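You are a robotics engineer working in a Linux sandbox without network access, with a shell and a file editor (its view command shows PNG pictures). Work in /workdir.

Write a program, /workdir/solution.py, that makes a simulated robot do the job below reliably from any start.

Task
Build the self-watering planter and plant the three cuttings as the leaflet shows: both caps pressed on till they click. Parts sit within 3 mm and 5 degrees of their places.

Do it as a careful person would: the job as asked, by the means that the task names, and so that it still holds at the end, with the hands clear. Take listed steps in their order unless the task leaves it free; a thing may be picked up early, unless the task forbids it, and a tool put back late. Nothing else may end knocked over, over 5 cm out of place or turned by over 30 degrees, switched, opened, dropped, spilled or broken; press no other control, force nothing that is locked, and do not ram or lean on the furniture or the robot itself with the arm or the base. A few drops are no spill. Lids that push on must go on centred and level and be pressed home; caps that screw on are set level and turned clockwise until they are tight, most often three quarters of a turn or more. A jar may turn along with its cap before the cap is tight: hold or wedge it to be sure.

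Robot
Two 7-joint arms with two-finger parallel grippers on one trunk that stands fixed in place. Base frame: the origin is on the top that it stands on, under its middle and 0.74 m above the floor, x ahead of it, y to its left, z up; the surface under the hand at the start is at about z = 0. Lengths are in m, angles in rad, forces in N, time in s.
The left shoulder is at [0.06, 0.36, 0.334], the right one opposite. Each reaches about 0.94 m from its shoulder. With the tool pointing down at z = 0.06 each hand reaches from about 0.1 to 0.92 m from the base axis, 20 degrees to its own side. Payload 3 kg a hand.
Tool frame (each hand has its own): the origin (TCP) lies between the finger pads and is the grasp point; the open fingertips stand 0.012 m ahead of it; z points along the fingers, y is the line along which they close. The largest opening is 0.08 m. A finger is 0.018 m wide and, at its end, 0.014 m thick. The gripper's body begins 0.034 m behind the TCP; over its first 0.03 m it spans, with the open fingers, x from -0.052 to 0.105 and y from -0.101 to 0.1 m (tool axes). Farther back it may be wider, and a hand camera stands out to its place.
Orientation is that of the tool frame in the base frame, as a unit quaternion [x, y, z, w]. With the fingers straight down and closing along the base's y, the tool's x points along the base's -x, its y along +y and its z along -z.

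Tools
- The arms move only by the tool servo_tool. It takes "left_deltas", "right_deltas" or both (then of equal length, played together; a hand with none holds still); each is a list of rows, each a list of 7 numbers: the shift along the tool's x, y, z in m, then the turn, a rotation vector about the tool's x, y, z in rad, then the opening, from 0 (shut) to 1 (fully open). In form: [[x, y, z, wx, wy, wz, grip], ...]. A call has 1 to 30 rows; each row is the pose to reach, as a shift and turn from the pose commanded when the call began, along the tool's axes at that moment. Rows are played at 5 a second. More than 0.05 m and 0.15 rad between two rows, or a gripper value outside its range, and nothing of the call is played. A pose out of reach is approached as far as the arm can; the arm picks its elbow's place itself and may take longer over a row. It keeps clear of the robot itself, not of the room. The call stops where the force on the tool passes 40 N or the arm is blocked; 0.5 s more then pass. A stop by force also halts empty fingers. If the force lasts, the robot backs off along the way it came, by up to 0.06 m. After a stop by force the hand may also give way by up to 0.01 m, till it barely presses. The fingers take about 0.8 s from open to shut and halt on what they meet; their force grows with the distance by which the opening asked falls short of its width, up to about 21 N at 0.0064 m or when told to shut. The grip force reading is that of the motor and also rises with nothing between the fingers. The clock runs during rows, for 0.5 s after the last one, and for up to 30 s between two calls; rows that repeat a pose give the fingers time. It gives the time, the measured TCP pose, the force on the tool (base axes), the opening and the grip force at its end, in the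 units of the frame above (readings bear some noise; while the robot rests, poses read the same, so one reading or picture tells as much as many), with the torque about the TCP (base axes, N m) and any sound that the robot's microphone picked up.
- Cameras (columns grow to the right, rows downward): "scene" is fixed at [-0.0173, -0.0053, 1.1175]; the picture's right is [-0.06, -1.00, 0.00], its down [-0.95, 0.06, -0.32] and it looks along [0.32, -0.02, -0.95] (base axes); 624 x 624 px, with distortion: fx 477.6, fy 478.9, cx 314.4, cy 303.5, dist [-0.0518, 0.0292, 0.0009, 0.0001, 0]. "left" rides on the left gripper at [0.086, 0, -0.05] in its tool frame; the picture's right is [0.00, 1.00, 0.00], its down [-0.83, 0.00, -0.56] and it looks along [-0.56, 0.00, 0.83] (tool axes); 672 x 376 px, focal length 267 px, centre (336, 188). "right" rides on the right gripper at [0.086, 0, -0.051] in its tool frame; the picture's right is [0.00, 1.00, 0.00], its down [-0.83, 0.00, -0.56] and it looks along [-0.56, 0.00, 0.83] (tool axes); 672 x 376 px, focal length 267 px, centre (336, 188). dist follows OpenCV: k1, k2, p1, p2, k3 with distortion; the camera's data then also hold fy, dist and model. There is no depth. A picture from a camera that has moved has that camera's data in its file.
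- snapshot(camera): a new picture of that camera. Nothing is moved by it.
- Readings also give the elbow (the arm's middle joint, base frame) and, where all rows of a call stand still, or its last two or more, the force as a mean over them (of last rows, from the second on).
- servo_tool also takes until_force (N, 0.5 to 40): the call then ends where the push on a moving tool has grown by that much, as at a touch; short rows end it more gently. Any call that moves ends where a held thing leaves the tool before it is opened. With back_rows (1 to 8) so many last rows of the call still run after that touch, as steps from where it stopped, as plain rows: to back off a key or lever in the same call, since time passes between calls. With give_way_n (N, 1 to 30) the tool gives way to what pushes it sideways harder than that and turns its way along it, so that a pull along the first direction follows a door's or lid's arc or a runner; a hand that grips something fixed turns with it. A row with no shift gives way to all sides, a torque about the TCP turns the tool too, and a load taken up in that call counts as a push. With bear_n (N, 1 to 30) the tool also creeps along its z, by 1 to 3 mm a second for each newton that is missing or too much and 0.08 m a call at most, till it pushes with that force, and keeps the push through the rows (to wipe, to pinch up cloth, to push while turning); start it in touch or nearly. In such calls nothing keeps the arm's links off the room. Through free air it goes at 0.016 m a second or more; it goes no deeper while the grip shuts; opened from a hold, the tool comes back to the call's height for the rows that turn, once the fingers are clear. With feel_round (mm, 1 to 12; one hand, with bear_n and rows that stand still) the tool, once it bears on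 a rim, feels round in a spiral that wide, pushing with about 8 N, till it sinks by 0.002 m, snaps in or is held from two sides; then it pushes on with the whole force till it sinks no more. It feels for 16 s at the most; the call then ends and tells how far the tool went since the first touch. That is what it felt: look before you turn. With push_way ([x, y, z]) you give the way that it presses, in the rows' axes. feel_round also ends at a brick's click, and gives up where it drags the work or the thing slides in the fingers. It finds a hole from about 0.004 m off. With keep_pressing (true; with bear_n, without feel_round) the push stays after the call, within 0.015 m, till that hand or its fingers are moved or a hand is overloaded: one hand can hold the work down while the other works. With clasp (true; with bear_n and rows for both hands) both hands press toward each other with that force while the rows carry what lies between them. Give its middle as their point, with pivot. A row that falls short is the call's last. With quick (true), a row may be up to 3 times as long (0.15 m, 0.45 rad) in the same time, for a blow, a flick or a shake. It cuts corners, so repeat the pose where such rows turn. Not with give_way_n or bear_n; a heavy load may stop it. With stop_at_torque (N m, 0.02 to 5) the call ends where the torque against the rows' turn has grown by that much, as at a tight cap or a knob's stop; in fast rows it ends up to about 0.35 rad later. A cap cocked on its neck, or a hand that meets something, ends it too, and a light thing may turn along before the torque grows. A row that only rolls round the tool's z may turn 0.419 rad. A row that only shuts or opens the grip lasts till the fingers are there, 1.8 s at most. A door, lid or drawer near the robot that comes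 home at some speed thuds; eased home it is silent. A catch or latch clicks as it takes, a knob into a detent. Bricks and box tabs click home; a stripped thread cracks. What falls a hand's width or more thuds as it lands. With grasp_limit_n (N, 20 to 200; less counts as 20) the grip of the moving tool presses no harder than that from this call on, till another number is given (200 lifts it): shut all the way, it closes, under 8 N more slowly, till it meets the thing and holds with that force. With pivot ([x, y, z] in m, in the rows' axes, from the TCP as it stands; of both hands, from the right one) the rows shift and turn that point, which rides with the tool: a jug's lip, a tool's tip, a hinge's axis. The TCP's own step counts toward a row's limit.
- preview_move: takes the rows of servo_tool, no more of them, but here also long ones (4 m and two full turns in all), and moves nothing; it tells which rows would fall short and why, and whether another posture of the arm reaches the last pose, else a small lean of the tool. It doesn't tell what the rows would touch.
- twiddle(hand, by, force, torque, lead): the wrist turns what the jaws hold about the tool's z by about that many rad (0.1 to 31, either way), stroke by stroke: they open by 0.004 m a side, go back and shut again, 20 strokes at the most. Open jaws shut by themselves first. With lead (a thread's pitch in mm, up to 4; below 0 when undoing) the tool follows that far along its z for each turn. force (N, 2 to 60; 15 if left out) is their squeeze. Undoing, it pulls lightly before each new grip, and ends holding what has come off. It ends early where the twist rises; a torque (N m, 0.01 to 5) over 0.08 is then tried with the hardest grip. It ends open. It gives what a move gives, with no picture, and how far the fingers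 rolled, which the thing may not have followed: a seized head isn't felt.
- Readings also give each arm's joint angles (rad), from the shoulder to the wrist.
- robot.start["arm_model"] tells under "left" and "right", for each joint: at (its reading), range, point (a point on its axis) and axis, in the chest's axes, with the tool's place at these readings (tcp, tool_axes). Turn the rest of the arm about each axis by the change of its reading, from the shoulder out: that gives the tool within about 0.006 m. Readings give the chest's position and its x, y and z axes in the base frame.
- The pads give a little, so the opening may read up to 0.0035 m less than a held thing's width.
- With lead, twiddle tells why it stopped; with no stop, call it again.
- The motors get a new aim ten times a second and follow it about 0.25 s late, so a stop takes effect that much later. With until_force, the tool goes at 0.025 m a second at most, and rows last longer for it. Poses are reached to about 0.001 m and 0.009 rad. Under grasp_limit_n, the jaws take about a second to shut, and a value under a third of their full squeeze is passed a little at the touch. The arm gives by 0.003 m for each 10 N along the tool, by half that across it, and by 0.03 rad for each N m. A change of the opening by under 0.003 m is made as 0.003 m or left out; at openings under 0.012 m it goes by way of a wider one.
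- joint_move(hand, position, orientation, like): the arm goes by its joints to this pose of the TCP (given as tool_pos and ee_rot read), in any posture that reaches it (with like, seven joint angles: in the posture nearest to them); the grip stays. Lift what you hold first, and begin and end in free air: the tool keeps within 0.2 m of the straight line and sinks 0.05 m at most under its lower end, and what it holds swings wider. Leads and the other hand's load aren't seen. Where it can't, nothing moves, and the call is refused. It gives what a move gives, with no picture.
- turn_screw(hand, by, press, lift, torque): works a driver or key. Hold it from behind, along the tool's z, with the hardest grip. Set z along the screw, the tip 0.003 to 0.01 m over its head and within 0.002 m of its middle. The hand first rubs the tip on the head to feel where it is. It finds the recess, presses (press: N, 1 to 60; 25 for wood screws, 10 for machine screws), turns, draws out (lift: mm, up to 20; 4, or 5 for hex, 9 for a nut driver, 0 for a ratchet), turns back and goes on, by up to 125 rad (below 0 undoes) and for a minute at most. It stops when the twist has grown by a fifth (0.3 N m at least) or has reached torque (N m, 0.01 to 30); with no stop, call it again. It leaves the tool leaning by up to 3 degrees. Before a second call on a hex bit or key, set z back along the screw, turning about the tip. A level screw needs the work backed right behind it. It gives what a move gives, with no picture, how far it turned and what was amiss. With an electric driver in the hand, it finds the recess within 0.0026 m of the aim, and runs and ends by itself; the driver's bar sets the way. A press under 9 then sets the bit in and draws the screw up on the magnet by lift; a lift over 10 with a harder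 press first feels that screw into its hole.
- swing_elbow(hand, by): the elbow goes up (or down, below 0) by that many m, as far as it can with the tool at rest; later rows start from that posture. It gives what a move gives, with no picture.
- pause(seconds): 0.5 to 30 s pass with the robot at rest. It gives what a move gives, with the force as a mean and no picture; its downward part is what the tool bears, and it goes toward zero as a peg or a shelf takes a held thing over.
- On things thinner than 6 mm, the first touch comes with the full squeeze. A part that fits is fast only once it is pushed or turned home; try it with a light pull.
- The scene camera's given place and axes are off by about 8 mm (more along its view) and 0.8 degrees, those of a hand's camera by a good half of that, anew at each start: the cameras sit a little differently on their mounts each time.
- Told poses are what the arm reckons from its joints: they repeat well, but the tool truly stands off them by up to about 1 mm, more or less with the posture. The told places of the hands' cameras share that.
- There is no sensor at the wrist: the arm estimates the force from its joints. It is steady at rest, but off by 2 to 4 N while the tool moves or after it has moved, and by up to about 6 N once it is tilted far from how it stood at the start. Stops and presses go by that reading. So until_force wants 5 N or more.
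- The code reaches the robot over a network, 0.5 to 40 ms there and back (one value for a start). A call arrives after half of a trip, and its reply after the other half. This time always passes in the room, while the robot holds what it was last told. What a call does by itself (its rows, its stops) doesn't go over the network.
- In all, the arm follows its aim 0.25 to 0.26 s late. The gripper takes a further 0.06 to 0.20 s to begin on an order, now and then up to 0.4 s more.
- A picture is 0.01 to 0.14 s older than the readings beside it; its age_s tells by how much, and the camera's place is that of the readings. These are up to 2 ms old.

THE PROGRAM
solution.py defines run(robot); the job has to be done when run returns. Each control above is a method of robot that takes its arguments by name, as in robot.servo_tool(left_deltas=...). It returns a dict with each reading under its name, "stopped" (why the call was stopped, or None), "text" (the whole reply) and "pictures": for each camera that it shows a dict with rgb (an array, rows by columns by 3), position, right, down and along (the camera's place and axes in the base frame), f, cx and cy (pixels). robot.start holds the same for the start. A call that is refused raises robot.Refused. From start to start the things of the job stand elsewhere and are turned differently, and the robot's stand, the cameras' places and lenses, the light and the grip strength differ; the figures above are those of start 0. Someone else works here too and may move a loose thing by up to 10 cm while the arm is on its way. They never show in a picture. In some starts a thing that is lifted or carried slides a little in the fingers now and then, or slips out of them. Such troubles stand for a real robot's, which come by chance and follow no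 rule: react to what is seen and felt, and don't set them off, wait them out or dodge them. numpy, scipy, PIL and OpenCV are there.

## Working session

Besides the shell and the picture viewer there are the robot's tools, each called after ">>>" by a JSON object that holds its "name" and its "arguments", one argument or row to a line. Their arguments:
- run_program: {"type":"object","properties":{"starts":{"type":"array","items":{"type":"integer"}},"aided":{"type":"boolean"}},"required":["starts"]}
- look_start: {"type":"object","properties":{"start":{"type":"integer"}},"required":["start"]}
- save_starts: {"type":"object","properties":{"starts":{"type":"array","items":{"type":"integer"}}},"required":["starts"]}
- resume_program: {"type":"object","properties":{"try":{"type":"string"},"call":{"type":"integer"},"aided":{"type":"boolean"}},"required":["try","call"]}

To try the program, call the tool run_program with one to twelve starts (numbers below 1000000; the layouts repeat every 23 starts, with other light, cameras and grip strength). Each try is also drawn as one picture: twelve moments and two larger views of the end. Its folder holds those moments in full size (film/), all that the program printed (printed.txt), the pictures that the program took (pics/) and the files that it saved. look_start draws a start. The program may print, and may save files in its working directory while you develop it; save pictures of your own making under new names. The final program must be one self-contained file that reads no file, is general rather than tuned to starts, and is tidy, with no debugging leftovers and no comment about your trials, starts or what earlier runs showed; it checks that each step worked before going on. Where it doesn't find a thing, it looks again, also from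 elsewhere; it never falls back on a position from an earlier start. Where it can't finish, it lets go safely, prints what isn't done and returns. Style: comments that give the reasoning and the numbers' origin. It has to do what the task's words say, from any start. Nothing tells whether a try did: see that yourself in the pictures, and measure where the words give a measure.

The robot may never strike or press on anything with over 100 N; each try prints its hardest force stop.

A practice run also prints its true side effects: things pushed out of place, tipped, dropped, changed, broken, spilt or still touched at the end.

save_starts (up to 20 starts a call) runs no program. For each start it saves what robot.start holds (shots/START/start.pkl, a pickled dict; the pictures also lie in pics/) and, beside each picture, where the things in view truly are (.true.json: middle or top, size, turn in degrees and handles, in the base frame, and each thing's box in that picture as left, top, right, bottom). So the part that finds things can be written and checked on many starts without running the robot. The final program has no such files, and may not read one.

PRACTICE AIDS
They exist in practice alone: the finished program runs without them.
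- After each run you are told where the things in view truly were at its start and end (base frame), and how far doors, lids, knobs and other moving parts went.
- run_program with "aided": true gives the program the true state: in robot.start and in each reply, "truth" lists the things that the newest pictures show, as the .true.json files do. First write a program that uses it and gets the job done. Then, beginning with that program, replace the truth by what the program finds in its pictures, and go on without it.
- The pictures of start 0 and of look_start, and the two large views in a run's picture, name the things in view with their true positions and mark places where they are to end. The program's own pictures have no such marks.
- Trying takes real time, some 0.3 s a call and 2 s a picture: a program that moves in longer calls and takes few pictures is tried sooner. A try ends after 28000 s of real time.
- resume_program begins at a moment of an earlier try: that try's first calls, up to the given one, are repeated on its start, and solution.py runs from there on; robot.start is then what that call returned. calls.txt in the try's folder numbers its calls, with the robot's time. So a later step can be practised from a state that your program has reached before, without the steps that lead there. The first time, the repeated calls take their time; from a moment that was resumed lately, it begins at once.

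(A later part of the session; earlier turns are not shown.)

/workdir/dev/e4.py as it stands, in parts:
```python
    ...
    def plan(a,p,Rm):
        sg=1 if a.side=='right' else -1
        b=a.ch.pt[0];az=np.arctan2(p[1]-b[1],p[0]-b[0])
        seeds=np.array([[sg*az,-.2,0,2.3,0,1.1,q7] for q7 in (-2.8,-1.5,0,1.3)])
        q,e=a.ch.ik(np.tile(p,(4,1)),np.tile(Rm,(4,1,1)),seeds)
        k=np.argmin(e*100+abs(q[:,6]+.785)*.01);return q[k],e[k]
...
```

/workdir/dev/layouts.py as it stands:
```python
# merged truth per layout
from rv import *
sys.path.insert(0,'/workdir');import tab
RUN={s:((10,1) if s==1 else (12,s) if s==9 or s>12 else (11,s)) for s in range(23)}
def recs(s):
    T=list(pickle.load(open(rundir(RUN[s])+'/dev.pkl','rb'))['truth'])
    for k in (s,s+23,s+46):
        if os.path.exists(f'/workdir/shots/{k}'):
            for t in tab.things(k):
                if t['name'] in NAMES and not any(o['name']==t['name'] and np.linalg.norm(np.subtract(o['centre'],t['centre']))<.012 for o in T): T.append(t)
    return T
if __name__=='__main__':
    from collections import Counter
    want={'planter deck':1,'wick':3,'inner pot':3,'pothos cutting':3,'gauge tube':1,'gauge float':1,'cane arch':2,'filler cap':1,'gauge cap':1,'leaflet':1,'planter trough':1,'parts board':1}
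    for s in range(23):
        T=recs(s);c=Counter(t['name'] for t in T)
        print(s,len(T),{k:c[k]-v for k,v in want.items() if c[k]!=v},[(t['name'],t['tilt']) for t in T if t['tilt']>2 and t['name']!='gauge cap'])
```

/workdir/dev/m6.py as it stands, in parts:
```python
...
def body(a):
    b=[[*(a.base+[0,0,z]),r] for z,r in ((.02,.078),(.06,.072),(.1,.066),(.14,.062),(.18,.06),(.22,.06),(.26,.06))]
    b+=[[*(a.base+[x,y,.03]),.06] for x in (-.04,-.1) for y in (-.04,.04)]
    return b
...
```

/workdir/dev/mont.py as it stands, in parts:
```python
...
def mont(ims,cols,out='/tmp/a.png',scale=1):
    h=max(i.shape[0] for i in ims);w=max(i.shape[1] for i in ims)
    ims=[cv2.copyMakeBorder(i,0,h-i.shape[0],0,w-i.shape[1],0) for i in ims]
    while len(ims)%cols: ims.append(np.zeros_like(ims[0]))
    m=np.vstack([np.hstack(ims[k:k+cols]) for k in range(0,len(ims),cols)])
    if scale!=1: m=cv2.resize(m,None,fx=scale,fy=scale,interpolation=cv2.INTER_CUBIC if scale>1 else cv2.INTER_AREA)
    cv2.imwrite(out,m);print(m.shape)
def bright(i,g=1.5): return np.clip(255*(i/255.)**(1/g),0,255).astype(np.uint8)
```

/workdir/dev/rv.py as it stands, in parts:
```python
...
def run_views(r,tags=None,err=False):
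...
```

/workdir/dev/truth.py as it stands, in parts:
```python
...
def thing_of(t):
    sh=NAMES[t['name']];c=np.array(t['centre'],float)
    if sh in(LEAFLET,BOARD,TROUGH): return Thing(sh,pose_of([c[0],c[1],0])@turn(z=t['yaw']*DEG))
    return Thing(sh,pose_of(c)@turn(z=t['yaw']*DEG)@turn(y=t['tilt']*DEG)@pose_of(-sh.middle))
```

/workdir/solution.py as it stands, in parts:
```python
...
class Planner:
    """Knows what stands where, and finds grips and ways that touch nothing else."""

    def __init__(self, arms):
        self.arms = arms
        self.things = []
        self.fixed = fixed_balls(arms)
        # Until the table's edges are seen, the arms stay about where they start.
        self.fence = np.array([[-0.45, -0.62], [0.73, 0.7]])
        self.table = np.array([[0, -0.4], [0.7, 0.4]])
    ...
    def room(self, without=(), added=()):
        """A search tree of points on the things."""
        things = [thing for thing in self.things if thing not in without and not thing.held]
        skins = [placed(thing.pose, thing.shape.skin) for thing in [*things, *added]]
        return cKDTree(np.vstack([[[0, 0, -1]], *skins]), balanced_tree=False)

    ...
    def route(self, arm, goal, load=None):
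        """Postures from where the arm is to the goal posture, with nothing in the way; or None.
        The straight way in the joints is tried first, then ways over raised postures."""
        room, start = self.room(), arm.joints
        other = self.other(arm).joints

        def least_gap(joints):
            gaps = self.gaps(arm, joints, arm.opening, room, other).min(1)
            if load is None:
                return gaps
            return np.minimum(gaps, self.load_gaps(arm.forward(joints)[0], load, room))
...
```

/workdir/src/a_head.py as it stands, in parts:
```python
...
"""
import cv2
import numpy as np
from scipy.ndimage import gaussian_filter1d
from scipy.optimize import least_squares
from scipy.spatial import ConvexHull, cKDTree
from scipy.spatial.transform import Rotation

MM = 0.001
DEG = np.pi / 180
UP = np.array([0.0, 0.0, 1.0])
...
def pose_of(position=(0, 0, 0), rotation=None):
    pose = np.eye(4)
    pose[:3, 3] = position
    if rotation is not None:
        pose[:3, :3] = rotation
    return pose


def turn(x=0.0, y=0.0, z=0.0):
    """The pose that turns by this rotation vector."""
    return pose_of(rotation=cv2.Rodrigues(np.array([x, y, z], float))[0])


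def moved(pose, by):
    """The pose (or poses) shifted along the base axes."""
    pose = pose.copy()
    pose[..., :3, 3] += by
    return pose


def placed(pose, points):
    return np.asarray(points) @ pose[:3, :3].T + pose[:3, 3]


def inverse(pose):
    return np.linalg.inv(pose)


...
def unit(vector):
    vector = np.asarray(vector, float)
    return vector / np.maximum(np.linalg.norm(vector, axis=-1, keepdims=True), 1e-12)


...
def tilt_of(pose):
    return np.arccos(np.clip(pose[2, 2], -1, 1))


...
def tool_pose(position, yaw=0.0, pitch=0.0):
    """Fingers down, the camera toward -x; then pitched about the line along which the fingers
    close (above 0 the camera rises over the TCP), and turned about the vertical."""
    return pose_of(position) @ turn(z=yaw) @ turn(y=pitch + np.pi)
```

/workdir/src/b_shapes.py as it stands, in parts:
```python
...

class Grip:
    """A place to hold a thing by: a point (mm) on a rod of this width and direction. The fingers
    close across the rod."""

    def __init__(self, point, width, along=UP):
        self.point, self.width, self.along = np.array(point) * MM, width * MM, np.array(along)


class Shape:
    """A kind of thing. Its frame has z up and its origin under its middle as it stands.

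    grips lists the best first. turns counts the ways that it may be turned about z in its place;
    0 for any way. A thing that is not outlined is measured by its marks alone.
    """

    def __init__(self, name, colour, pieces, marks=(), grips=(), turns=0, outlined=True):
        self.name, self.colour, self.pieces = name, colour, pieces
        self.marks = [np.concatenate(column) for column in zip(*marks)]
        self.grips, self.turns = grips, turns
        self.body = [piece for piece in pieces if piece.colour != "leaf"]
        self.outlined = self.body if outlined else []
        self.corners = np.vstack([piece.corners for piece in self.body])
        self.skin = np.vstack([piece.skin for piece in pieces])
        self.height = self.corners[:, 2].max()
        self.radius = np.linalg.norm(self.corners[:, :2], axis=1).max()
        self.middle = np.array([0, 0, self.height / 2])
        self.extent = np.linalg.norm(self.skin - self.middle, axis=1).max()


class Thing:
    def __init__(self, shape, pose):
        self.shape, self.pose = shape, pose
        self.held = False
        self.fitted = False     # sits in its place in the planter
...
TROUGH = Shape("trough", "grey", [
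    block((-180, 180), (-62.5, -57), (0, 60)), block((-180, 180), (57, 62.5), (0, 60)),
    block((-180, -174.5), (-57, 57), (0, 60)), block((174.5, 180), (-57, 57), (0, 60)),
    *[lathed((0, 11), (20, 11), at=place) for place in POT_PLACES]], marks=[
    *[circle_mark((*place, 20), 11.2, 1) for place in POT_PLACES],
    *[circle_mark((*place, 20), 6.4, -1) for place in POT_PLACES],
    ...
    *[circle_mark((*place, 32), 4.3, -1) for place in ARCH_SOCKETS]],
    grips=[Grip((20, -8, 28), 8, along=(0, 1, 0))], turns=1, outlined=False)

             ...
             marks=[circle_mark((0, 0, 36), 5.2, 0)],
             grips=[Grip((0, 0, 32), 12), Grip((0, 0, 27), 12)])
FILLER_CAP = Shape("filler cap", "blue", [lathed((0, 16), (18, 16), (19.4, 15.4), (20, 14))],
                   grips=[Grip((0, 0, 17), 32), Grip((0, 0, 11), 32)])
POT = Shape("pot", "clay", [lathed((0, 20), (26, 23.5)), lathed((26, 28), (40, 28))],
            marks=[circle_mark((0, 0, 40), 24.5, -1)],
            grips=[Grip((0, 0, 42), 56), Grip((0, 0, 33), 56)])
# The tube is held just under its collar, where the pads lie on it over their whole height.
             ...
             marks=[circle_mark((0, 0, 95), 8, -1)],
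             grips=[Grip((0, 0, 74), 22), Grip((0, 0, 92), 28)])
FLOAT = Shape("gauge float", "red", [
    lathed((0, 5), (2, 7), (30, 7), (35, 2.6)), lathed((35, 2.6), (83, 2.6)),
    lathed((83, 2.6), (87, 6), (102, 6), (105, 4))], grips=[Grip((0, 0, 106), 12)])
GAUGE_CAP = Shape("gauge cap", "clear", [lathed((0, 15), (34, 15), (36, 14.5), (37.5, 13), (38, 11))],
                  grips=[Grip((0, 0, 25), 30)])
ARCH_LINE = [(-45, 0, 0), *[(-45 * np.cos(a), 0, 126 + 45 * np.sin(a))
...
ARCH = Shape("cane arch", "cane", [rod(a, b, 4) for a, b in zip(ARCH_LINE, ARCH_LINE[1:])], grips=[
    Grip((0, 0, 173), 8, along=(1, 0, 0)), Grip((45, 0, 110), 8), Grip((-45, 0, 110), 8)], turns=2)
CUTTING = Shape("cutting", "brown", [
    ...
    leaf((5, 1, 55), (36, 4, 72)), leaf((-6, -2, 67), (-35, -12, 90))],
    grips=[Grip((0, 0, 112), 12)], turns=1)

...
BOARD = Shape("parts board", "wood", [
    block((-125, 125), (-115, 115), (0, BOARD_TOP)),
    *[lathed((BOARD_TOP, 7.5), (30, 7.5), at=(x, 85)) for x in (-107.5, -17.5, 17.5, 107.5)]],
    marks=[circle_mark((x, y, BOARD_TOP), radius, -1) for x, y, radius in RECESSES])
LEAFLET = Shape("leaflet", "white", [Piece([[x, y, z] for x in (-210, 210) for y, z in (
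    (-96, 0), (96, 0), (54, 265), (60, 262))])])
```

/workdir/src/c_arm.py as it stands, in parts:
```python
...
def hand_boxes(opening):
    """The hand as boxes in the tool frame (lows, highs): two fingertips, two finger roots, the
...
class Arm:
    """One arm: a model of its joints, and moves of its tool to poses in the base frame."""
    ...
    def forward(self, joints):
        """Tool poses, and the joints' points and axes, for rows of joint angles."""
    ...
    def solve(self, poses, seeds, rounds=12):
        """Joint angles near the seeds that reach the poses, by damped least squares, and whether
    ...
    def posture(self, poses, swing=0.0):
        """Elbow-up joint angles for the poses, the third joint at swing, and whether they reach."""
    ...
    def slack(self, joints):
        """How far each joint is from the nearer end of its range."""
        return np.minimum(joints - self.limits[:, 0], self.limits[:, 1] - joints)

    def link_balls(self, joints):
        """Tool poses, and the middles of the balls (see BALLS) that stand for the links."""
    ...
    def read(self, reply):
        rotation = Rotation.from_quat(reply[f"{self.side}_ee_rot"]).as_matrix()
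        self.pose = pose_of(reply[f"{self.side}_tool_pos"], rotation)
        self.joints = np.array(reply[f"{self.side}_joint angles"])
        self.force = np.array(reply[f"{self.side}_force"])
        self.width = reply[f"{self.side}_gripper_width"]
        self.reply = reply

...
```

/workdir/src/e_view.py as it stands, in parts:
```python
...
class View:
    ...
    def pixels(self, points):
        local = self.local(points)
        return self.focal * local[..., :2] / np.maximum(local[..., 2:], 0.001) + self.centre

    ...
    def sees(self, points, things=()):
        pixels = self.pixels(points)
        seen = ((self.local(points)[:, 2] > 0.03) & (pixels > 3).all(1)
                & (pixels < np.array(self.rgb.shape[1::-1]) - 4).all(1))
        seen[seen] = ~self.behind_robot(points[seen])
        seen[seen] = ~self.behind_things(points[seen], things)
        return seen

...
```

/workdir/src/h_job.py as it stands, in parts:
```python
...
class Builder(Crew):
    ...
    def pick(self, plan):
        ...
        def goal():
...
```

```bash
cd /workdir; cp -r src /tmp/src_v1; cat > src/d_plan.py <<'EOF'


# ----------------------------------------------------------------------------- planning

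# The least gap to other things for each box of the hand. The fingers work close to things by
# nature and are placed most exactly, so what they have to spare counts two or three times.
HAND_GAPS = np.array([1, 1, 2, 2, 4, 4, 4, 4, 4]) * MM
HAND_WEIGHTS = np.array([3, 3, 2, 2, 1, 1, 1, 1, 1])
LINK_GAP = 0.01
SELF_GAP = 0.022        # the controller falls short of poses where the robot is nearer to itself
# What the hand, the links and the robot against itself should have to spare beyond that.
LIKED_SPARE = np.array([12, 30, 20]) * MM
# How far each joint stays from the ends of its range. Near those of the wrist the controller
# swings the elbow far out, so they are given a wide berth.
LEAST_SLACK = np.array([0.1, 0.1, 0.1, 0.03, 0.2, 0.12, 0.2])
LIKED_SLACK = np.array([0.4, 0.4, 0.4, 0.2, 0.8, 0.4, 0.7])
UNFIT = 100             # added to the cost of a plan that breaks one of these limits
EASY = 3.0              # a plan that costs no more than this is not worth a detour
PICK_LIFT = 0.045       # straight up out of the deepest recess (25 mm), with room to spare
HOVER = 0.015           # a part is first measured this far over all that is round its place
TAKING, LETTING_GO = 0.014, 0.009       # how much wider than a part the fingers open for it
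LATTICE_CORNER, LATTICE_STEP, LATTICE_SIZE = np.array([-110, -130, -190]) * MM, 0.002, (126, 131, 118)


def fixed_balls(arms):
    """Balls (x, y, z, radius) for the arms' feet and columns and for the camera post. The
    controller keeps no gap to the post's low bracket, so 4 mm will do there."""
    column = [[0, 0, z, radius] for z, radius in (
        (0.02, 0.078), (0.06, 0.072), (0.1, 0.066), (0.14, 0.062), (0.18, 0.06), (0.22, 0.06),
        (0.26, 0.06))] + [[x, y, 0.03, 0.06] for x in (-0.04, -0.1) for y in (-0.04, 0.04)]
    bracket = np.array([[0, 0, 0.01, 0.05], [0, 0, 0.06, 0.04]] + [
        [x, 0, 0.11, 0.03] for x in (-0.08, -0.04, 0, 0.02, 0.045)]) - [0, 0, 0, SELF_GAP - 0.004]
    pole = [[-0.15 * (z - 0.05), 0, z, 0.03] for z in np.arange(0.15, 0.95, 0.04)]
    return np.vstack([*(np.array(column) + [*arm.base, 0] for arm in arms), bracket, pole])


def box_distance(low, high, x, y, z):
    """How far points lie outside a box; below 0 inside."""
    beyond = [np.abs(v - (a + b) / 2) - (b - a) / 2 for v, a, b in zip((x, y, z), low, high)]
    return (np.sqrt(sum(np.maximum(v, 0) ** 2 for v in beyond))
            + np.minimum(np.maximum(np.maximum(beyond[0], beyond[1]), beyond[2]), 0))


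@lru_cache(maxsize=16)
def hand_lattice(opening_mm):
    """What the hand has to spare against a point, for a lattice of points in the tool frame."""
    axes = np.ix_(*(corner + LATTICE_STEP * np.arange(size)
                    for corner, size in zip(LATTICE_CORNER, LATTICE_SIZE)))
    spare = np.full(LATTICE_SIZE, 0.03, np.float32)
    for low, high, least, weight in zip(*hand_boxes(opening_mm * MM), HAND_GAPS, HAND_WEIGHTS):
        distance = box_distance(low, high, *axes)
        np.minimum(spare, weight * (distance - least), out=spare, casting="unsafe")
    return spare


def hand_spare(poses, opening, room):
    """What the hand has to spare, at each tool pose, against the table and the room's points."""
    lows, highs = hand_boxes(opening)
    heights = (poses[:, None, 2, 3] + poses[:, 2, :3] @ (lows + highs).T / 2
               - np.abs(poses[:, 2, :3]) @ (highs - lows).T / 2)
    spare = ((heights - HAND_GAPS) * HAND_WEIGHTS).min(1)
    lattice = hand_lattice(round(opening / MM))
    for first in range(0, len(poses), 16):
        batch = poses[first:first + 16]
        # The lattice fits in a ball of 0.18 m round the middle of the hand's body.
        hearts = batch[:, :3, 3] - 0.07 * batch[:, :3, 2]
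        points = room.data[((room.data > hearts.min(0) - 0.15) & (room.data < hearts.max(0) + 0.15)).all(1)]
        if len(points):
            back = (pose_of(LATTICE_STEP / 2 - LATTICE_CORNER) @ inverse(batch) / LATTICE_STEP).astype(np.float32)
            cells = (back[:, :3, :3] @ points.T.astype(np.float32) + back[:, :3, 3:]).astype(np.int32)
            found = lattice.take(np.ravel_multi_index(cells.swapaxes(0, 1), LATTICE_SIZE, mode="clip"))
            spare[first:first + 16] = np.minimum(spare[first:first + 16], found.min(1))
    return spare


def hand_to_balls(poses, opening, balls):
    """The gap between the hand and the nearest ball, at each tool pose."""
    local = (balls[..., :3] - poses[:, None, :3, 3]) @ poses[:, :3, :3]
    k, i = np.nonzero(np.linalg.norm(local + [0, 0, 0.07], axis=2) < 0.27)
    radii = np.broadcast_to(balls[..., 3], local.shape[:2])[k, i]
    gaps = np.full(len(poses), 0.07)
    for low, high in zip(*hand_boxes(opening)):
        np.minimum.at(gaps, k, box_distance(low, high, *local[k, i].T) - radii)
    return gaps


def strain(shares):
    """The cost of having only these shares (a row for each plan) of the liked room to spare."""
    worst = shares.min(1)
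    return ((1 - shares.clip(-3, 1)) ** 2).sum(1) + (worst < 0) * (UNFIT - 10 * worst)


def cheapest(plans):
    return min(filter(None, plans), key=lambda plan: plan.cost, default=None)


class Place:
    """Where a thing is or is to go: its pose, how far straight up it has to be lifted from there,
    and in how many ways it may be turned about the vertical (0: any)."""

    def __init__(self, pose, lift=PICK_LIFT, turns=1):
        self.pose, self.lift, self.turns = pose, lift, turns

    def turned(self, shape, shares):
        """Its poses for these shares of a full turn."""
        shares = np.floor(shares * self.turns) / self.turns if self.turns else shares
        middle = placed(self.pose, shape.middle)
        return moved(turns_about(2, 2 * np.pi * shares) @ moved(self.pose, -middle), middle)


class Way:
    """A checked way for a hand: in along its fingers from a gate in free air, then straight down
    to the goal. gate_joints is the arm's posture at the gate."""

    def __init__(self, goal, lift, gate_joints=None):
        self.goal, self.lift, self.gate_joints = goal, lift, gate_joints
        self.above = moved(goal, lift * UP)
        self.gate = self.above @ pose_of([0, 0, -0.05])

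    def steps(self):
        """Poses along the way, from the goal outward."""
        rises = np.linspace(0, self.lift, int(self.lift / 0.035) + 2)
        return [*(moved(self.goal, rise * UP) for rise in rises), (self.above + self.gate) / 2, self.gate]


class Transfer:
    """One hand's plan for taking a thing by a grip and putting it in a place, while the other arm
    waits in the posture aside. hold is the thing's pose in the tool frame."""

    def __init__(self, thing, grip, hold, arm, aside, pick, put, place, cost):
        self.thing, self.grip, self.hold, self.arm, self.aside = thing, grip, hold, arm, aside
        self.pick, self.put, self.place, self.cost = pick, put, place, cost


class Planner:
    """Knows what stands where, and finds grips and ways that touch nothing else."""

    def __init__(self, arms):
        self.arms = arms
        self.things = []
        self.fixed = fixed_balls(arms)
        self.random = np.random.default_rng(0)
        # Until the table's edges are seen, the arms stay about where they start.
        self.fence = np.array([[-0.45, -0.62], [0.73, 0.7]])
        self.table = np.array([[0, -0.4], [0.7, 0.4]])

    def other(self, arm):
        return self.arms[1 - self.arms.index(arm)]

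    def all(self, shape):
        return [thing for thing in self.things if thing.shape is shape]

    def rest(self, arm, work=()):
        """The posture in which an arm waits: its hand high over its foot, above all that the
        other does. Its shoulder stands out sideways, so it faces any work near its foot."""
        near = [point[:2] - arm.base[:2] for point in work if np.linalg.norm(point[:2] - arm.base[:2]) < 0.22]
        bearing = np.clip(np.arctan2(near[0][1], near[0][0]), -1, 1) if near else 0.0
        return arm.posture(pose_of(arm.base) @ turn(z=bearing) @ tool_pose([0.3, 0, 0.72]))[0][0]

    def room(self, without=(), added=()):
        """A search tree of points on the things."""
        things = [thing for thing in self.things if thing not in without and not thing.held]
        points = np.vstack([[[0, 0, 9]], *(placed(thing.pose, thing.shape.skin) for thing in [*things, *added])])
        return cKDTree(points[points[:, 2] > 0.002], balanced_tree=False)

    def spare(self, arm, joints, opening, room, aside):
        """For each posture, what the hand and the links have to spare against the room, and the
        robot against itself, with the other arm in the posture aside."""
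        poses, balls = arm.link_balls(joints)
        other_pose, other_balls = self.other(arm).link_balls(aside)
        other_hand = placed(other_pose[0], [[0, y, -0.06] for y in (-0.06, 0, 0.06)]
                            + [[0.07, 0, -0.06], [0, 0, -0.02]])
        robot = np.vstack([self.fixed, np.c_[other_balls[0], Arm.BALLS], np.c_[other_hand, np.full(5, 0.06)]])
        links, radii = balls[:, 4:], Arm.BALLS[4:]      # from the elbow on
        to_things = room.query(links, distance_upper_bound=0.11)[0]
        to_fence = np.minimum(links[..., :2] - self.fence[0], self.fence[1] - links[..., :2]).min(2)
        link_gap = (np.minimum(np.minimum(to_things, to_fence), links[..., 2]) - radii).min(1)
        palms = poses[:, :2, 3] - 0.07 * poses[:, :2, 2]        # the hand is a ball of 0.1 m here
        link_gap = np.minimum(link_gap, np.minimum(palms - self.fence[0], self.fence[1] - palms).min(1) - 0.1)
        apart = cdist(links.reshape(-1, 3), robot[:, :3]).reshape(len(links), len(radii), -1)
        own = np.dstack([balls[:, :4], np.tile(Arm.BALLS[:4], (len(balls), 1))])
        self_gap = np.minimum.reduce([(apart - robot[:, 3] - radii[:, None]).min((1, 2)),
                                      hand_to_balls(poses, opening, robot), hand_to_balls(poses, opening, own)])
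        return np.c_[hand_spare(poses, opening, room), link_gap - LINK_GAP, self_gap - SELF_GAP]

    def load_gaps(self, points, room):
        """The gap between what is carried (a row of points for each pose) and all else."""
        to_robot = (cdist(points.reshape(-1, 3), self.fixed[:, :3]) - self.fixed[:, 3]).min(1)
        to_things = room.query(points, distance_upper_bound=0.04)[0]
        return np.minimum.reduce([to_robot.reshape(to_things.shape), to_things, points[..., 2]]).min(1)

    # -- grips

    def way_costs(self, arm, way, swings, opening, room, aside):
        """The costs of a batch of ways, whose gate_joints are filled in."""
        joints, reached = arm.posture(way.goal, swings)
        shares = np.full((len(joints), 10), np.inf)
        for poses in way.steps():
            joints, there = arm.solve(poses, joints, rounds=4)
            reached &= there
            shares = np.minimum(shares, np.c_[self.spare(arm, joints, opening, room, aside) / LIKED_SPARE,
                                              (arm.slack(joints) - LEAST_SLACK) / (LIKED_SLACK - LEAST_SLACK)])
        way.gate_joints = joints
        return (strain(shares) + 2 * UNFIT * ~reached + 0.4 * np.abs(swings)
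                + (0.9 - joints[:, 3]).clip(0)                      # an arm stretched out
                + 0.02 * np.abs(joints[:, 6] - arm.joints[6]))      # a long turn of the wrist

    def transfer(self, thing, place=None, start=None, without=(), added=(), enough=1.5):
        """The cheapest Transfer of the thing from start (where it is, if left out) to the place,
        or None. With no place it is only picked up. The search ends at a cost that is enough.

        Among the things the window for a hand may be only a few degrees wide, so grips are drawn
        at random and the best of them are improved by small random changes.
        """
        shape, ends = thing.shape, [start or Place(thing.pose), *([place] if place else [])]
        around = self.room([thing, *without], added)
        best = None
        for grip in shape.grips:
            search = GripSearch(self, thing, grip, ends, around)
            for arm in sorted(self.arms, key=lambda arm: search.reach(arm)):
                if best and best.cost < enough + grip.cost:
                    return best
                best = cheapest([best, search.best(arm, enough)])
        return best

    def free_spots(self, thing, away_from=()):
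        """Roomy spots on the table, within easy reach, to set the thing down on; the best first."""
        xs, ys = (np.arange(low + 0.08, high - 0.08, 0.02) for low, high in self.table.T)
        spots = np.array([[x, y, 0] for x in xs for y in ys])
        room = cKDTree(self.room([thing]).data[1:, :2]).query(spots[:, :2])[0] - thing.shape.radius
        reach = np.array([np.linalg.norm(spots - arm.base, axis=1) for arm in self.arms])
        usable = (room > 0.015) & (reach.min(0) > 0.2) & (spots[:, 0] > 0.15)
        for point in away_from:
            usable &= np.linalg.norm(spots[:, :2] - point[:2], axis=1) > 0.16
        merit = room.clip(0, 0.1) - 0.1 * (reach.max(0) - 0.65).clip(0) - 0.5 * (0.34 - reach.min(0)).clip(0)
        found = []
        while usable.any() and len(found) < 4:
            found.append(spots[usable][merit[usable].argmax()])
            usable &= np.linalg.norm(spots - found[-1], axis=1) > 0.12
        return found

    def first_move(self, thing, place, stops=2):
        """The first Transfer of the cheapest way that brings the thing to the place, if need be by
        setting it down on free spots on the way; its cost is that of the whole. Or None."""
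        best, shape = self.transfer(thing, place), thing.shape
        if not stops or (best and best.cost < EASY):
            return best
        alone = self.transfer(thing)
        if not alone:
            return best
        # It is set down upright, or else as it lies; from upside down it takes two quarter turns.
        tilt = tilt_of(thing.pose)
        attitudes = [0.0] if tilt < 0.3 or stops > 1 else []
        attitudes += [np.pi / 2] if tilt >= 0.3 else []
        for spot in self.free_spots(thing):
            for attitude in attitudes:
                if best and best.cost < alone.cost + 3:
                    return best
                onward = self.transfer(thing, place, Place(shape.resting(spot, attitude), turns=0))
                if onward:
                    any_way = attitude == 0 and not shape.turns
                    first = self.first_move(thing, Place(onward.pick.goal @ onward.hold, HOVER, int(not any_way)),
                                            stops - 1 if attitude == 0 and tilt >= 0.3 else 0)
                    if first:
                        first.cost += onward.cost + 1
                        best = cheapest([best, first])
        return best

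    # -- travel through free air

    def route(self, arm, goal, load=()):
        """Postures from where the arm is to the goal posture, with nothing in the way; or None.
        load holds points of what is carried, in the tool frame."""
        room, start, aside = self.room(), arm.joints, self.other(arm).joints
        carried = np.vstack([[[0, side * (arm.width / 2 + 0.007), 0.008] for side in (-1, 1)], *load])

        def least_spare(joints):
            poses = arm.forward(joints)[0]
            points = carried @ poses[:, :3, :3].swapaxes(1, 2) + poses[:, None, :3, 3]
            return np.minimum(self.spare(arm, joints, arm.width, room, aside).min(1),
                              self.load_gaps(points, room) - 0.004), poses[:, :3, 3]

        def line(a, b):
            return np.linspace(a, b, int(np.abs(b - a).max() / 0.04) + 2)

        # Near the ends there may be as little to spare as there is at them; further on, 20 mm.
        end_spares, ends = least_spare(np.array([start, goal]))

        def is_free(a, b):
            spares, points = least_spare(line(a, b))
            wanted = end_spares - 0.002 + (cdist(points, ends) - 0.04).clip(0) * 0.15
            return (spares >= wanted.min(1).clip(max=0.02)).all()

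        # A tree of free lines grows from each end, by tool poses that are raised, drawn toward
        # where the arm is at ease and turned a little at random, till the trees see each other.
        trees = [[[start]], [[goal]]]
        for attempt in range(300):
            grown, facing = trees[attempt % 2], trees[1 - attempt % 2]
            path = grown[self.random.integers(len(grown))]
            if attempt:
                pose = arm.forward(path[-1])[0][0]
                outward = (pose[:3, 3] - arm.base) * [1, 1, 0]
                easing = unit(outward) * np.clip(np.linalg.norm(outward), 0.36, 0.6) - outward
                stray = self.random.normal(size=7) * min(attempt / 30, 1)
                shift = self.random.uniform(0.02, 0.2) * UP + self.random.uniform() * easing + 0.05 * stray[:3]
                joints, reached = arm.solve(moved(pose @ turn(*0.2 * stray[3:6]), shift),
                                            path[-1] + np.eye(7)[2] * 0.2 * stray[6], rounds=15)
                if not (reached[0] and (arm.slack(joints) > LEAST_SLACK / 2).all() and is_free(path[-1], joints[0])):
                    continue
                path = [*path, joints[0]]
                grown.append(path)
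            for rest in [facing[0], *facing[1:][-3:]]:
                if is_free(path[-1], rest[-1]):
                    stops = (path + rest[::-1])[::1 - 2 * (attempt % 2)]
                    return np.vstack([line(a, b)[1:] for a, b in zip(stops, stops[1:])])
        return None


class GripSearch:
    """Looks for the best way to take a thing by one of its grips from one place to another.

    A candidate is a row of numbers from 0 to 1: four for the hold (see Grip.holds), and for each
    of the two places how the thing is turned there and how far the elbow swings out.
    """

    CHANGES = np.array([0.03, 0.015, 0.2, 0.2, 0.03, 0.1, 0.03, 0.1])

    def __init__(self, planner, thing, grip, ends, around):
        self.planner, self.thing, self.grip, self.ends, self.around = planner, thing, grip, ends, around
        self.openings = [grip.width + TAKING, grip.width + LETTING_GO]
        self.middles = [placed(end.pose, thing.shape.middle) for end in ends]
        self.skin = thing.shape.skin[::len(thing.shape.skin) // 40 + 1]
        self.own = cKDTree(thing.shape.skin)
        # The hand alone rules out most candidates, whichever arm it is on.
        draws = planner.random.uniform(size=(30000, 8))
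        draws[:, 5::2] = 0.5 + (draws[:, 5::2] - 0.5) * (draws[:, 5::2] * 997 % 1 < 0.4)
        draws[:, 2:4] = 0.5 + (draws[:, 2:4] - 0.5) * planner.random.uniform(size=(len(draws), 1))
        _, goals, costs = self.goals(draws)
        draws = draws[np.argsort(costs + planner.random.exponential(6, len(draws)))[:1200]]
        _, goals, costs = self.goals(draws, hand=True)
        for poses, opening in zip(goals, self.openings):
            costs += strain(np.c_[hand_spare(poses, opening, around),
                                  hand_to_balls(poses, opening, planner.fixed) - SELF_GAP] / LIKED_SPARE[::2]) % UNFIT
        self.draws = draws[np.argsort(costs + planner.random.exponential(1, len(draws)))[:240]]

    def reach(self, arm):
        """How far the places are from where this arm works best."""
        return sum(abs(np.linalg.norm(middle - arm.base) - 0.47) for middle in self.middles)

    def goals(self, draws, hand=False):
        """The holds, the tool's poses at the places, and what the holds cost."""
        holds, costs = self.grip.holds(*draws[:, :4].T)
        tools = inverse(holds)
        goals = [end.turned(self.thing.shape, draws[:, 4 + 2 * k]) @ tools for k, end in enumerate(self.ends)]
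        for poses in goals:
            # Upright fingers grip most surely, and the table leaves no room for level ones.
            lean = np.arccos(np.clip(-poses[:, 2, 2], -1, 1))
            costs = costs + 0.35 * lean ** 2 + UNFIT * (lean > 1.5) + UNFIT * (poses[:, 2, 3] < 0.012)
        if hand:
            # The thing itself must lie between the fingers only.
            raised = moved(tools, UP)
            skin = cKDTree(self.thing.shape.skin + UP)
            costs = costs + strain(hand_spare(raised, self.openings[0], skin)[:, None] / 0.006)
        return holds, goals, costs

    def judge(self, arm, aside, draws):
        holds, goals, costs = self.goals(draws, hand=True)
        ways = [Way(poses, end.lift) for poses, end in zip(goals, self.ends)]
        for k, way in enumerate(ways):
            swings = 2.4 * (draws[:, 5 + 2 * k] - 0.5)
            costs = costs + self.planner.way_costs(arm, way, swings, self.openings[k], self.around, aside)
            poses = way.gate @ holds
            points = self.skin @ poses[:, :3, :3].swapaxes(1, 2) + poses[:, None, :3, 3]
            costs = costs + strain((self.planner.load_gaps(points, self.around)[:, None] - 0.006) / 0.015)
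        return holds, ways, costs

    def best(self, arm, enough):
        """The cheapest Transfer by this arm, or None."""
        if max(np.linalg.norm(middle - arm.base) for middle in self.middles) > 0.95:
            return None
        random, draws = self.planner.random, self.draws
        aside = self.planner.rest(self.planner.other(arm), self.middles)
        costs = self.judge(arm, aside, draws)[2]
        for generation in range(12):
            keep = np.argsort(costs)[:max(12 - generation, 4)]
            draws, costs = draws[keep], costs[keep]
            hopeless = costs[0] > UNFIT and costs[0] % UNFIT > 100 / (1 + generation)
            if (generation > 1 and costs[0] < enough) or (generation > 3 and hopeless):
                break
            changes = (random.normal(size=(len(draws), 12, 8)) * self.CHANGES * 0.85 ** generation
                       * (random.uniform(size=(len(draws), 12, 8)) < 0.6))
            children = draws[:, None] + changes
            children[..., [2, 3, 5, 7]] = children[..., [2, 3, 5, 7]].clip(0, 1)
            found = self.judge(arm, aside, children.reshape(-1, 8))[2].reshape(len(draws), -1)
            better = found.min(1) < costs
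            draws[better] = children[better, found.argmin(1)[better]]
            costs = np.minimum(costs, found.min(1))
        if costs.min() >= UNFIT:
            return None
        holds, ways, _ = self.judge(arm, aside, draws[[costs.argmin()]])
        ways = [Way(way.goal[0], way.lift, way.gate_joints[0]) for way in ways]
        return Transfer(self.thing, self.grip, holds[0], arm, aside, ways[0], ways[-1], self.ends[-1], costs.min())
EOF
python3 - <<'EOF'
s=open('/workdir/src/a_head.py').read()
s=s.replace('''import cv2
import numpy''','''from functools import lru_cache

import cv2
import numpy''').replace("from scipy.spatial.transform","from scipy.spatial.distance import cdist\nfrom scipy.spatial.transform").replace("from scipy.optimize import least_squares\n","")
s=s.replace('''def moved(pose, by):''','''def turns_about(axis, angles):
    """The poses that turn by these angles about x (0), y (1) or z (2)."""
    poses = np.tile(np.eye(4), (len(angles), 1, 1))
    i, j = (axis + 1) % 3, (axis + 2) % 3
    poses[:, i, i] = poses[:, j, j] = np.cos(angles)
    poses[:, j, i], poses[:, i, j] = np.sin(angles), -np.sin(angles)
    return poses


def moved(pose, by):''')
open('/workdir/src/a_head.py','w').write(s)
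s=open('/workdir/src/b_shapes.py').read()
a=s.index("class Grip:");b=s.index("class Shape:")
s=s[:a]+'''class Grip:
    """A place to hold a thing by: a rod of this width through a point (mm). The pads' middles may
    lie up to leeway (mm, back and forth) along the rod from there. They close across the rod from
    any side or, where it is flat, along closing. Second-best grips have a cost."""

    def __init__(self, point, width, leeway, along=UP, closing=None, cost=0.0):
        self.point, self.width, self.leeway = np.array(point) * MM, width * MM, np.array(leeway) * MM
        self.flat, self.cost = closing is not None, cost
        across = closing if self.flat else (0, 1, 0)
        self.frame = pose_of(self.point, np.array([np.cross(across, along), across, along]).T)

    def holds(self, side, lean, along, across):
        """The thing's poses in the tool frame, and their costs, for numbers from 0 to 1: from
        which side the pads close, how the fingers lean about that line, and how far off the best
        spot the pads lie. They are 18 mm square, with their middles 2 mm ahead of the TCP."""
        side = np.floor(2 * side) / 2 if self.flat else side
        along, across = 2 * along - 1, 2 * across - 1
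        shifts = np.c_[0.006 * across, 0 * across, np.abs(along) * self.leeway[(along > 0).astype(int)]]
        pads = turns_about(2, 2 * np.pi * side) @ moved(turns_about(1, 2 * np.pi * lean), shifts)
        return (inverse(self.frame @ pads @ pose_of([0, 0, -0.002])),
                self.cost + 0.6 * along ** 2 + 0.9 * across ** 2)


'''+s[b:]
s=s.replace('''        self.extent = np.linalg.norm(self.skin - self.middle, axis=1).max()
''','''        self.extent = np.linalg.norm(self.skin - self.middle, axis=1).max()

    def resting(self, spot, tilt):
        """Its pose with its middle over the spot, tilted so far, and its lowest point on it."""
        pose = turn(x=tilt) @ pose_of(-self.middle)
        return moved(pose, spot - placed(pose, self.corners)[:, 2].min() * UP)
''')
s=s.replace("grips=[Grip((20, -8, 28), 8, along=(0, 1, 0))]","grips=[Grip((20, -3, 27), 8, (-2, 6), closing=(1, 0, 0))]")
s=s.replace("grips=[Grip((0, 0, 32), 12), Grip((0, 0, 27), 12)])","grips=[Grip((0, 0, 29), 12, (-11, 10)), end_grip(36)])")
s=s.replace("grips=[Grip((0, 0, 17), 32), Grip((0, 0, 11), 32)])","grips=[Grip((0, 0, 14), 32, (-4, 7)), end_grip(20)])")
s=s.replace("grips=[Grip((0, 0, 42), 56), Grip((0, 0, 33), 56)])","grips=[Grip((0, 0, 38), 56, (-5, 5))])")
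s=s.replace("grips=[Grip((0, 0, 74), 22), Grip((0, 0, 92), 28)])","grips=[Grip((0, 0, 70), 22, (-20, 1)), Grip((0, 0, 86), 28, (-2, 3), cost=0.7)])")
s=s.replace("grips=[Grip((0, 0, 106), 12)])","\n    grips=[Grip((0, 0, 103), 12, (-8, 3)), Grip((0, 0, 20), 14, (-6, 6), cost=1)])").replace("(105, 4))], \n","(105, 4))],\n")
s=s.replace("grips=[Grip((0, 0, 25), 30)])","grips=[Grip((0, 0, 23), 30, (-8, 10)), end_grip(38)])")
s=s.replace("Grip((0, 0, 173), 8, along=(1, 0, 0)), Grip((45, 0, 110), 8), Grip((-45, 0, 110), 8)], turns=2)","Grip((0, 0, 170), 8, (-2, 2), along=(1, 0, 0), closing=(0, 1, 0)),\n    *[Grip((x, 0, 110), 8, (-30, 10), cost=1) for x in (-45, 45)]], turns=2)")
s=s.replace("grips=[Grip((0, 0, 112), 12)], turns=1)","grips=[Grip((0, 0, 110), 12, (-8, 9))], turns=1)")
s=s.replace('''class Shape:''','''def end_grip(length):
    """A short round thing that lies can be taken by its two ends."""
    return Grip((0, 0, length / 2), length, (-4, 4), along=(1, 0, 0), closing=UP, cost=1)


class Shape:''',1)
open('/workdir/src/b_shapes.py','w').write(s)
EOF
cat > dev/offline.py <<'EOF'
from layouts import *
class FR: pass
def world(s):
    T=[thing_of(t) for t in recs(s)]
    has=lambda sh:[t for t in T if t.shape is sh]
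    A=has(ARCH)
    if not has(BOARD):
        p=A[0].pose.copy();p[:3,3]=(A[0].pose[:3,3]+A[1].pose[:3,3])/2*[1,1,0];T.append(Thing(BOARD,p@pose_of([0,-.085,0])))
    yt=round((has(BOARD)[0].pose[1,3]+.345)/.1)*.1
    if not has(TROUGH): T.append(Thing(TROUGH,pose_of([.245 if s==9 else .295,yt,0])@turn(z=-90*DEG)))
    if not has(LEAFLET): T.append(Thing(LEAFLET,pose_of([.665,yt-.03,0])@turn(z=-90*DEG)))
    r=FR();r.start=pickle.load(open(f'/workdir/shots/{s}/start.pkl','rb'))
    arms=[Arm(r,'left'),Arm(r,'right')];P=Planner(arms);P.things=T
    P.table=np.array([[-.1,yt-.645],[.727 if s==9 else .777,yt+.665]]);P.fence=P.table+[[-.35,-.15],[.025,.15]]
    for a in arms:a.joints=P.rest(a)
    return P
def pit(w): return round(np.degrees(np.arccos(-w.goal[2,2]))*np.sign(w.goal[2,0]+1e-9))
def desc(m): return m and f"{m.arm.side[0]}{pit(m.pick)}/{pit(m.put)}g{m.thing.shape.grips.index(m.grip)}={m.cost:.1f}"
if __name__=='__main__':
  for a in sys.argv[1:]:
    s,x,y=map(int,a.split(','));P=world(s);t=min(P.things,key=lambda t:np.linalg.norm(t.middle[:2]-np.array([x,y])*MM));out=[]
    for k in range(3): t0=time.time();m=P.transfer(t);out+=[desc(m),f'{time.time()-t0:.1f}s']
    print(a,t.shape.name,*out,flush=True)
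EOF
export OMP_NUM_THREADS=1 OPENBLAS_NUM_THREADS=1
(./py dev/offline.py 11,400,-425 13,118,-246 8,178,-315 7,145,-268 7,103,-94 3,157,-269 9,101,-242 22,331,-11 12,256,-195 > /tmp/s1.txt 2>&1 &); ./py dev/offline.py 11,420,405 4,96,238 1,179,372 10,181,271 16,152,239 0,535,-271 0,504,-218 17,53,-482 17,106,-488 > /tmp/s2.txt; sleep 10; cat /tmp/s1.txt /tmp/s2.txt
```

```text
11,400,-425 wick r16/16g0=0.0 0.7s r15/15g0=0.0 0.5s r19/19g0=0.1 0.5s
13,118,-246 wick l-21/-21g0=0.5 0.5s l-20/-20g0=0.6 0.5s l-24/-24g0=0.5 0.5s
8,178,-315 wick l44/44g0=1.5 1.0s l41/41g0=1.5 0.9s l42/42g0=1.5 1.3s
7,145,-268 wick l-22/-22g0=1.2 0.5s l-23/-23g0=1.2 0.6s l-23/-23g0=1.2 0.6s
7,103,-94 wick l4/4g0=1.2 0.6s l-7/-7g0=1.5 0.5s l2/2g0=1.5 0.6s
3,157,-269 wick l-25/-25g0=1.2 0.6s l-27/-27g0=1.2 0.7s l-26/-26g0=1.0 0.6s
9,101,-242 wick l-20/-20g0=1.5 2.5s l-23/-23g0=1.5 2.4s l-24/-24g0=1.5 1.2s
22,331,-11 wick None 5.0s None 4.6s None 4.7s
11,420,405 deck l3/3g0=0.0 0.7s l4/4g0=0.0 0.5s l5/5g0=0.0 0.5s
4,96,238 filler cap r-22/-22g0=1.4 0.6s r-26/-26g0=0.9 0.5s r-25/-25g0=0.9 0.5s
1,179,372 filler cap r-29/-29g0=2.4 2.5s r-29/-29g0=2.4 2.6s r-29/-29g0=2.5 2.5s
10,181,271 pot r-27/-27g0=0.3 0.8s r-24/-24g0=0.3 0.6s r-26/-26g0=0.2 0.6s
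16,152,239 gauge cap r-16/-16g0=1.5 1.0s r-18/-18g0=1.5 0.8s r-17/-17g0=1.4 0.5s
0,535,-271 wick r-5/-5g0=0.8 0.7s r-6/-6g0=0.7 0.7s r-7/-7g0=1.0 0.7s
0,504,-218 wick r-20/-20g0=1.2 1.0s r-19/-19g0=1.2 0.7s r-20/-20g0=1.3 0.8s
17,53,-482 wick None 2.8s None 2.5s None 2.4s
17,106,-488 gauge tube r61/61g0=0.4 0.6s r58/58g0=0.4 0.4s r61/61g0=0.4 0.4s
```

```bash
cd /workdir; cat /tmp/s1.txt | tail -1; cat > /tmp/m.py <<'EOF'
from layouts import *
ims=[]
for s,p in ((22,[.331,-.011,.01]),(12,[.256,-.195,.02])):
    V,A,T=run_views(RUN[s]);p=np.array(p)
    print([t for t in recs(s) if t['name'] in('wick','parts board','planter trough')])
    V=[v for v in V if v.sees(p[None])[0]];V.sort(key=lambda v:np.linalg.norm((v.pose[:3,3]-p)*[.5,1,.3]))
    for v in V[:4]:
        u=v.pixels(p).astype(int);im=cv2.copyMakeBorder(v.rgb,60,60,60,60,0)[u[1]+10:u[1]+110,u[0]+10:u[0]+110,::-1];ims.append(cv2.resize(bright(im,1.3),None,fx=4,fy=4,interpolation=cv2.INTER_CUBIC))
mont(ims,4)
EOF
./py /tmp/m.py
```

```text
12,256,-195 wick l13/13g0=1.8 3.1s l13/13g0=1.8 2.9s l12/12g0=1.8 2.8s
[{'name': 'parts board', 'centre': [0.332, -0.165, 0.015], 'size': [0.25, 0.23, 0.03], 'yaw': -90.0, 'tilt': 0, 'foot_top_z': [0.0, 0.03]}, {'name': 'wick', 'centre': [0.412, 0.086, 0.018], 'size': [0.012, 0.012, 0.036], 'yaw': -64.0, 'tilt': 0, 'foot_top_z': [0.0, 0.036]}, {'name': 'wick', 'centre': [0.331, -0.011, 0.006], 'size': [0.012, 0.012, 0.036], 'yaw': 10.0, 'tilt': 90, 'foot_top_z': [-0.002, 0.013]}, {'name': 'wick', 'centre': [0.33, -0.07, 0.023], 'size': [0.012, 0.012, 0.036], 'yaw': 140.0, 'tilt': 0, 'foot_top_z': [0.005, 0.041]}, {'name': 'planter trough', 'centre': [0.295, 0.2, 0.03], 'size': [0.36, 0.125, 0.06], 'yaw': -90.0, 'tilt': 0, 'foot_top_z': [0.0, 0.06]}]
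[{'name': 'wick', 'centre': [0.494, -0.19, 0.018], 'size': [0.012, 0.012, 0.036], 'yaw': 94.0, 'tilt': 0, 'foot_top_z': [0.0, 0.036]}, {'name': 'wick', 'centre': [0.511, -0.145, 0.018], 'size': [0.012, 0.012, 0.036], 'yaw': 81.0, 'tilt': 0, 'foot_top_z': [0.0, 0.036]}, {'name': 'wick', 'centre': [0.256, -0.195, 0.017], 'size': [0.012, 0.012, 0.036], 'yaw': 103.0, 'tilt': 40, 'foot_top_z': [-0.002, 0.035]}]
(800, 1600, 3)
```

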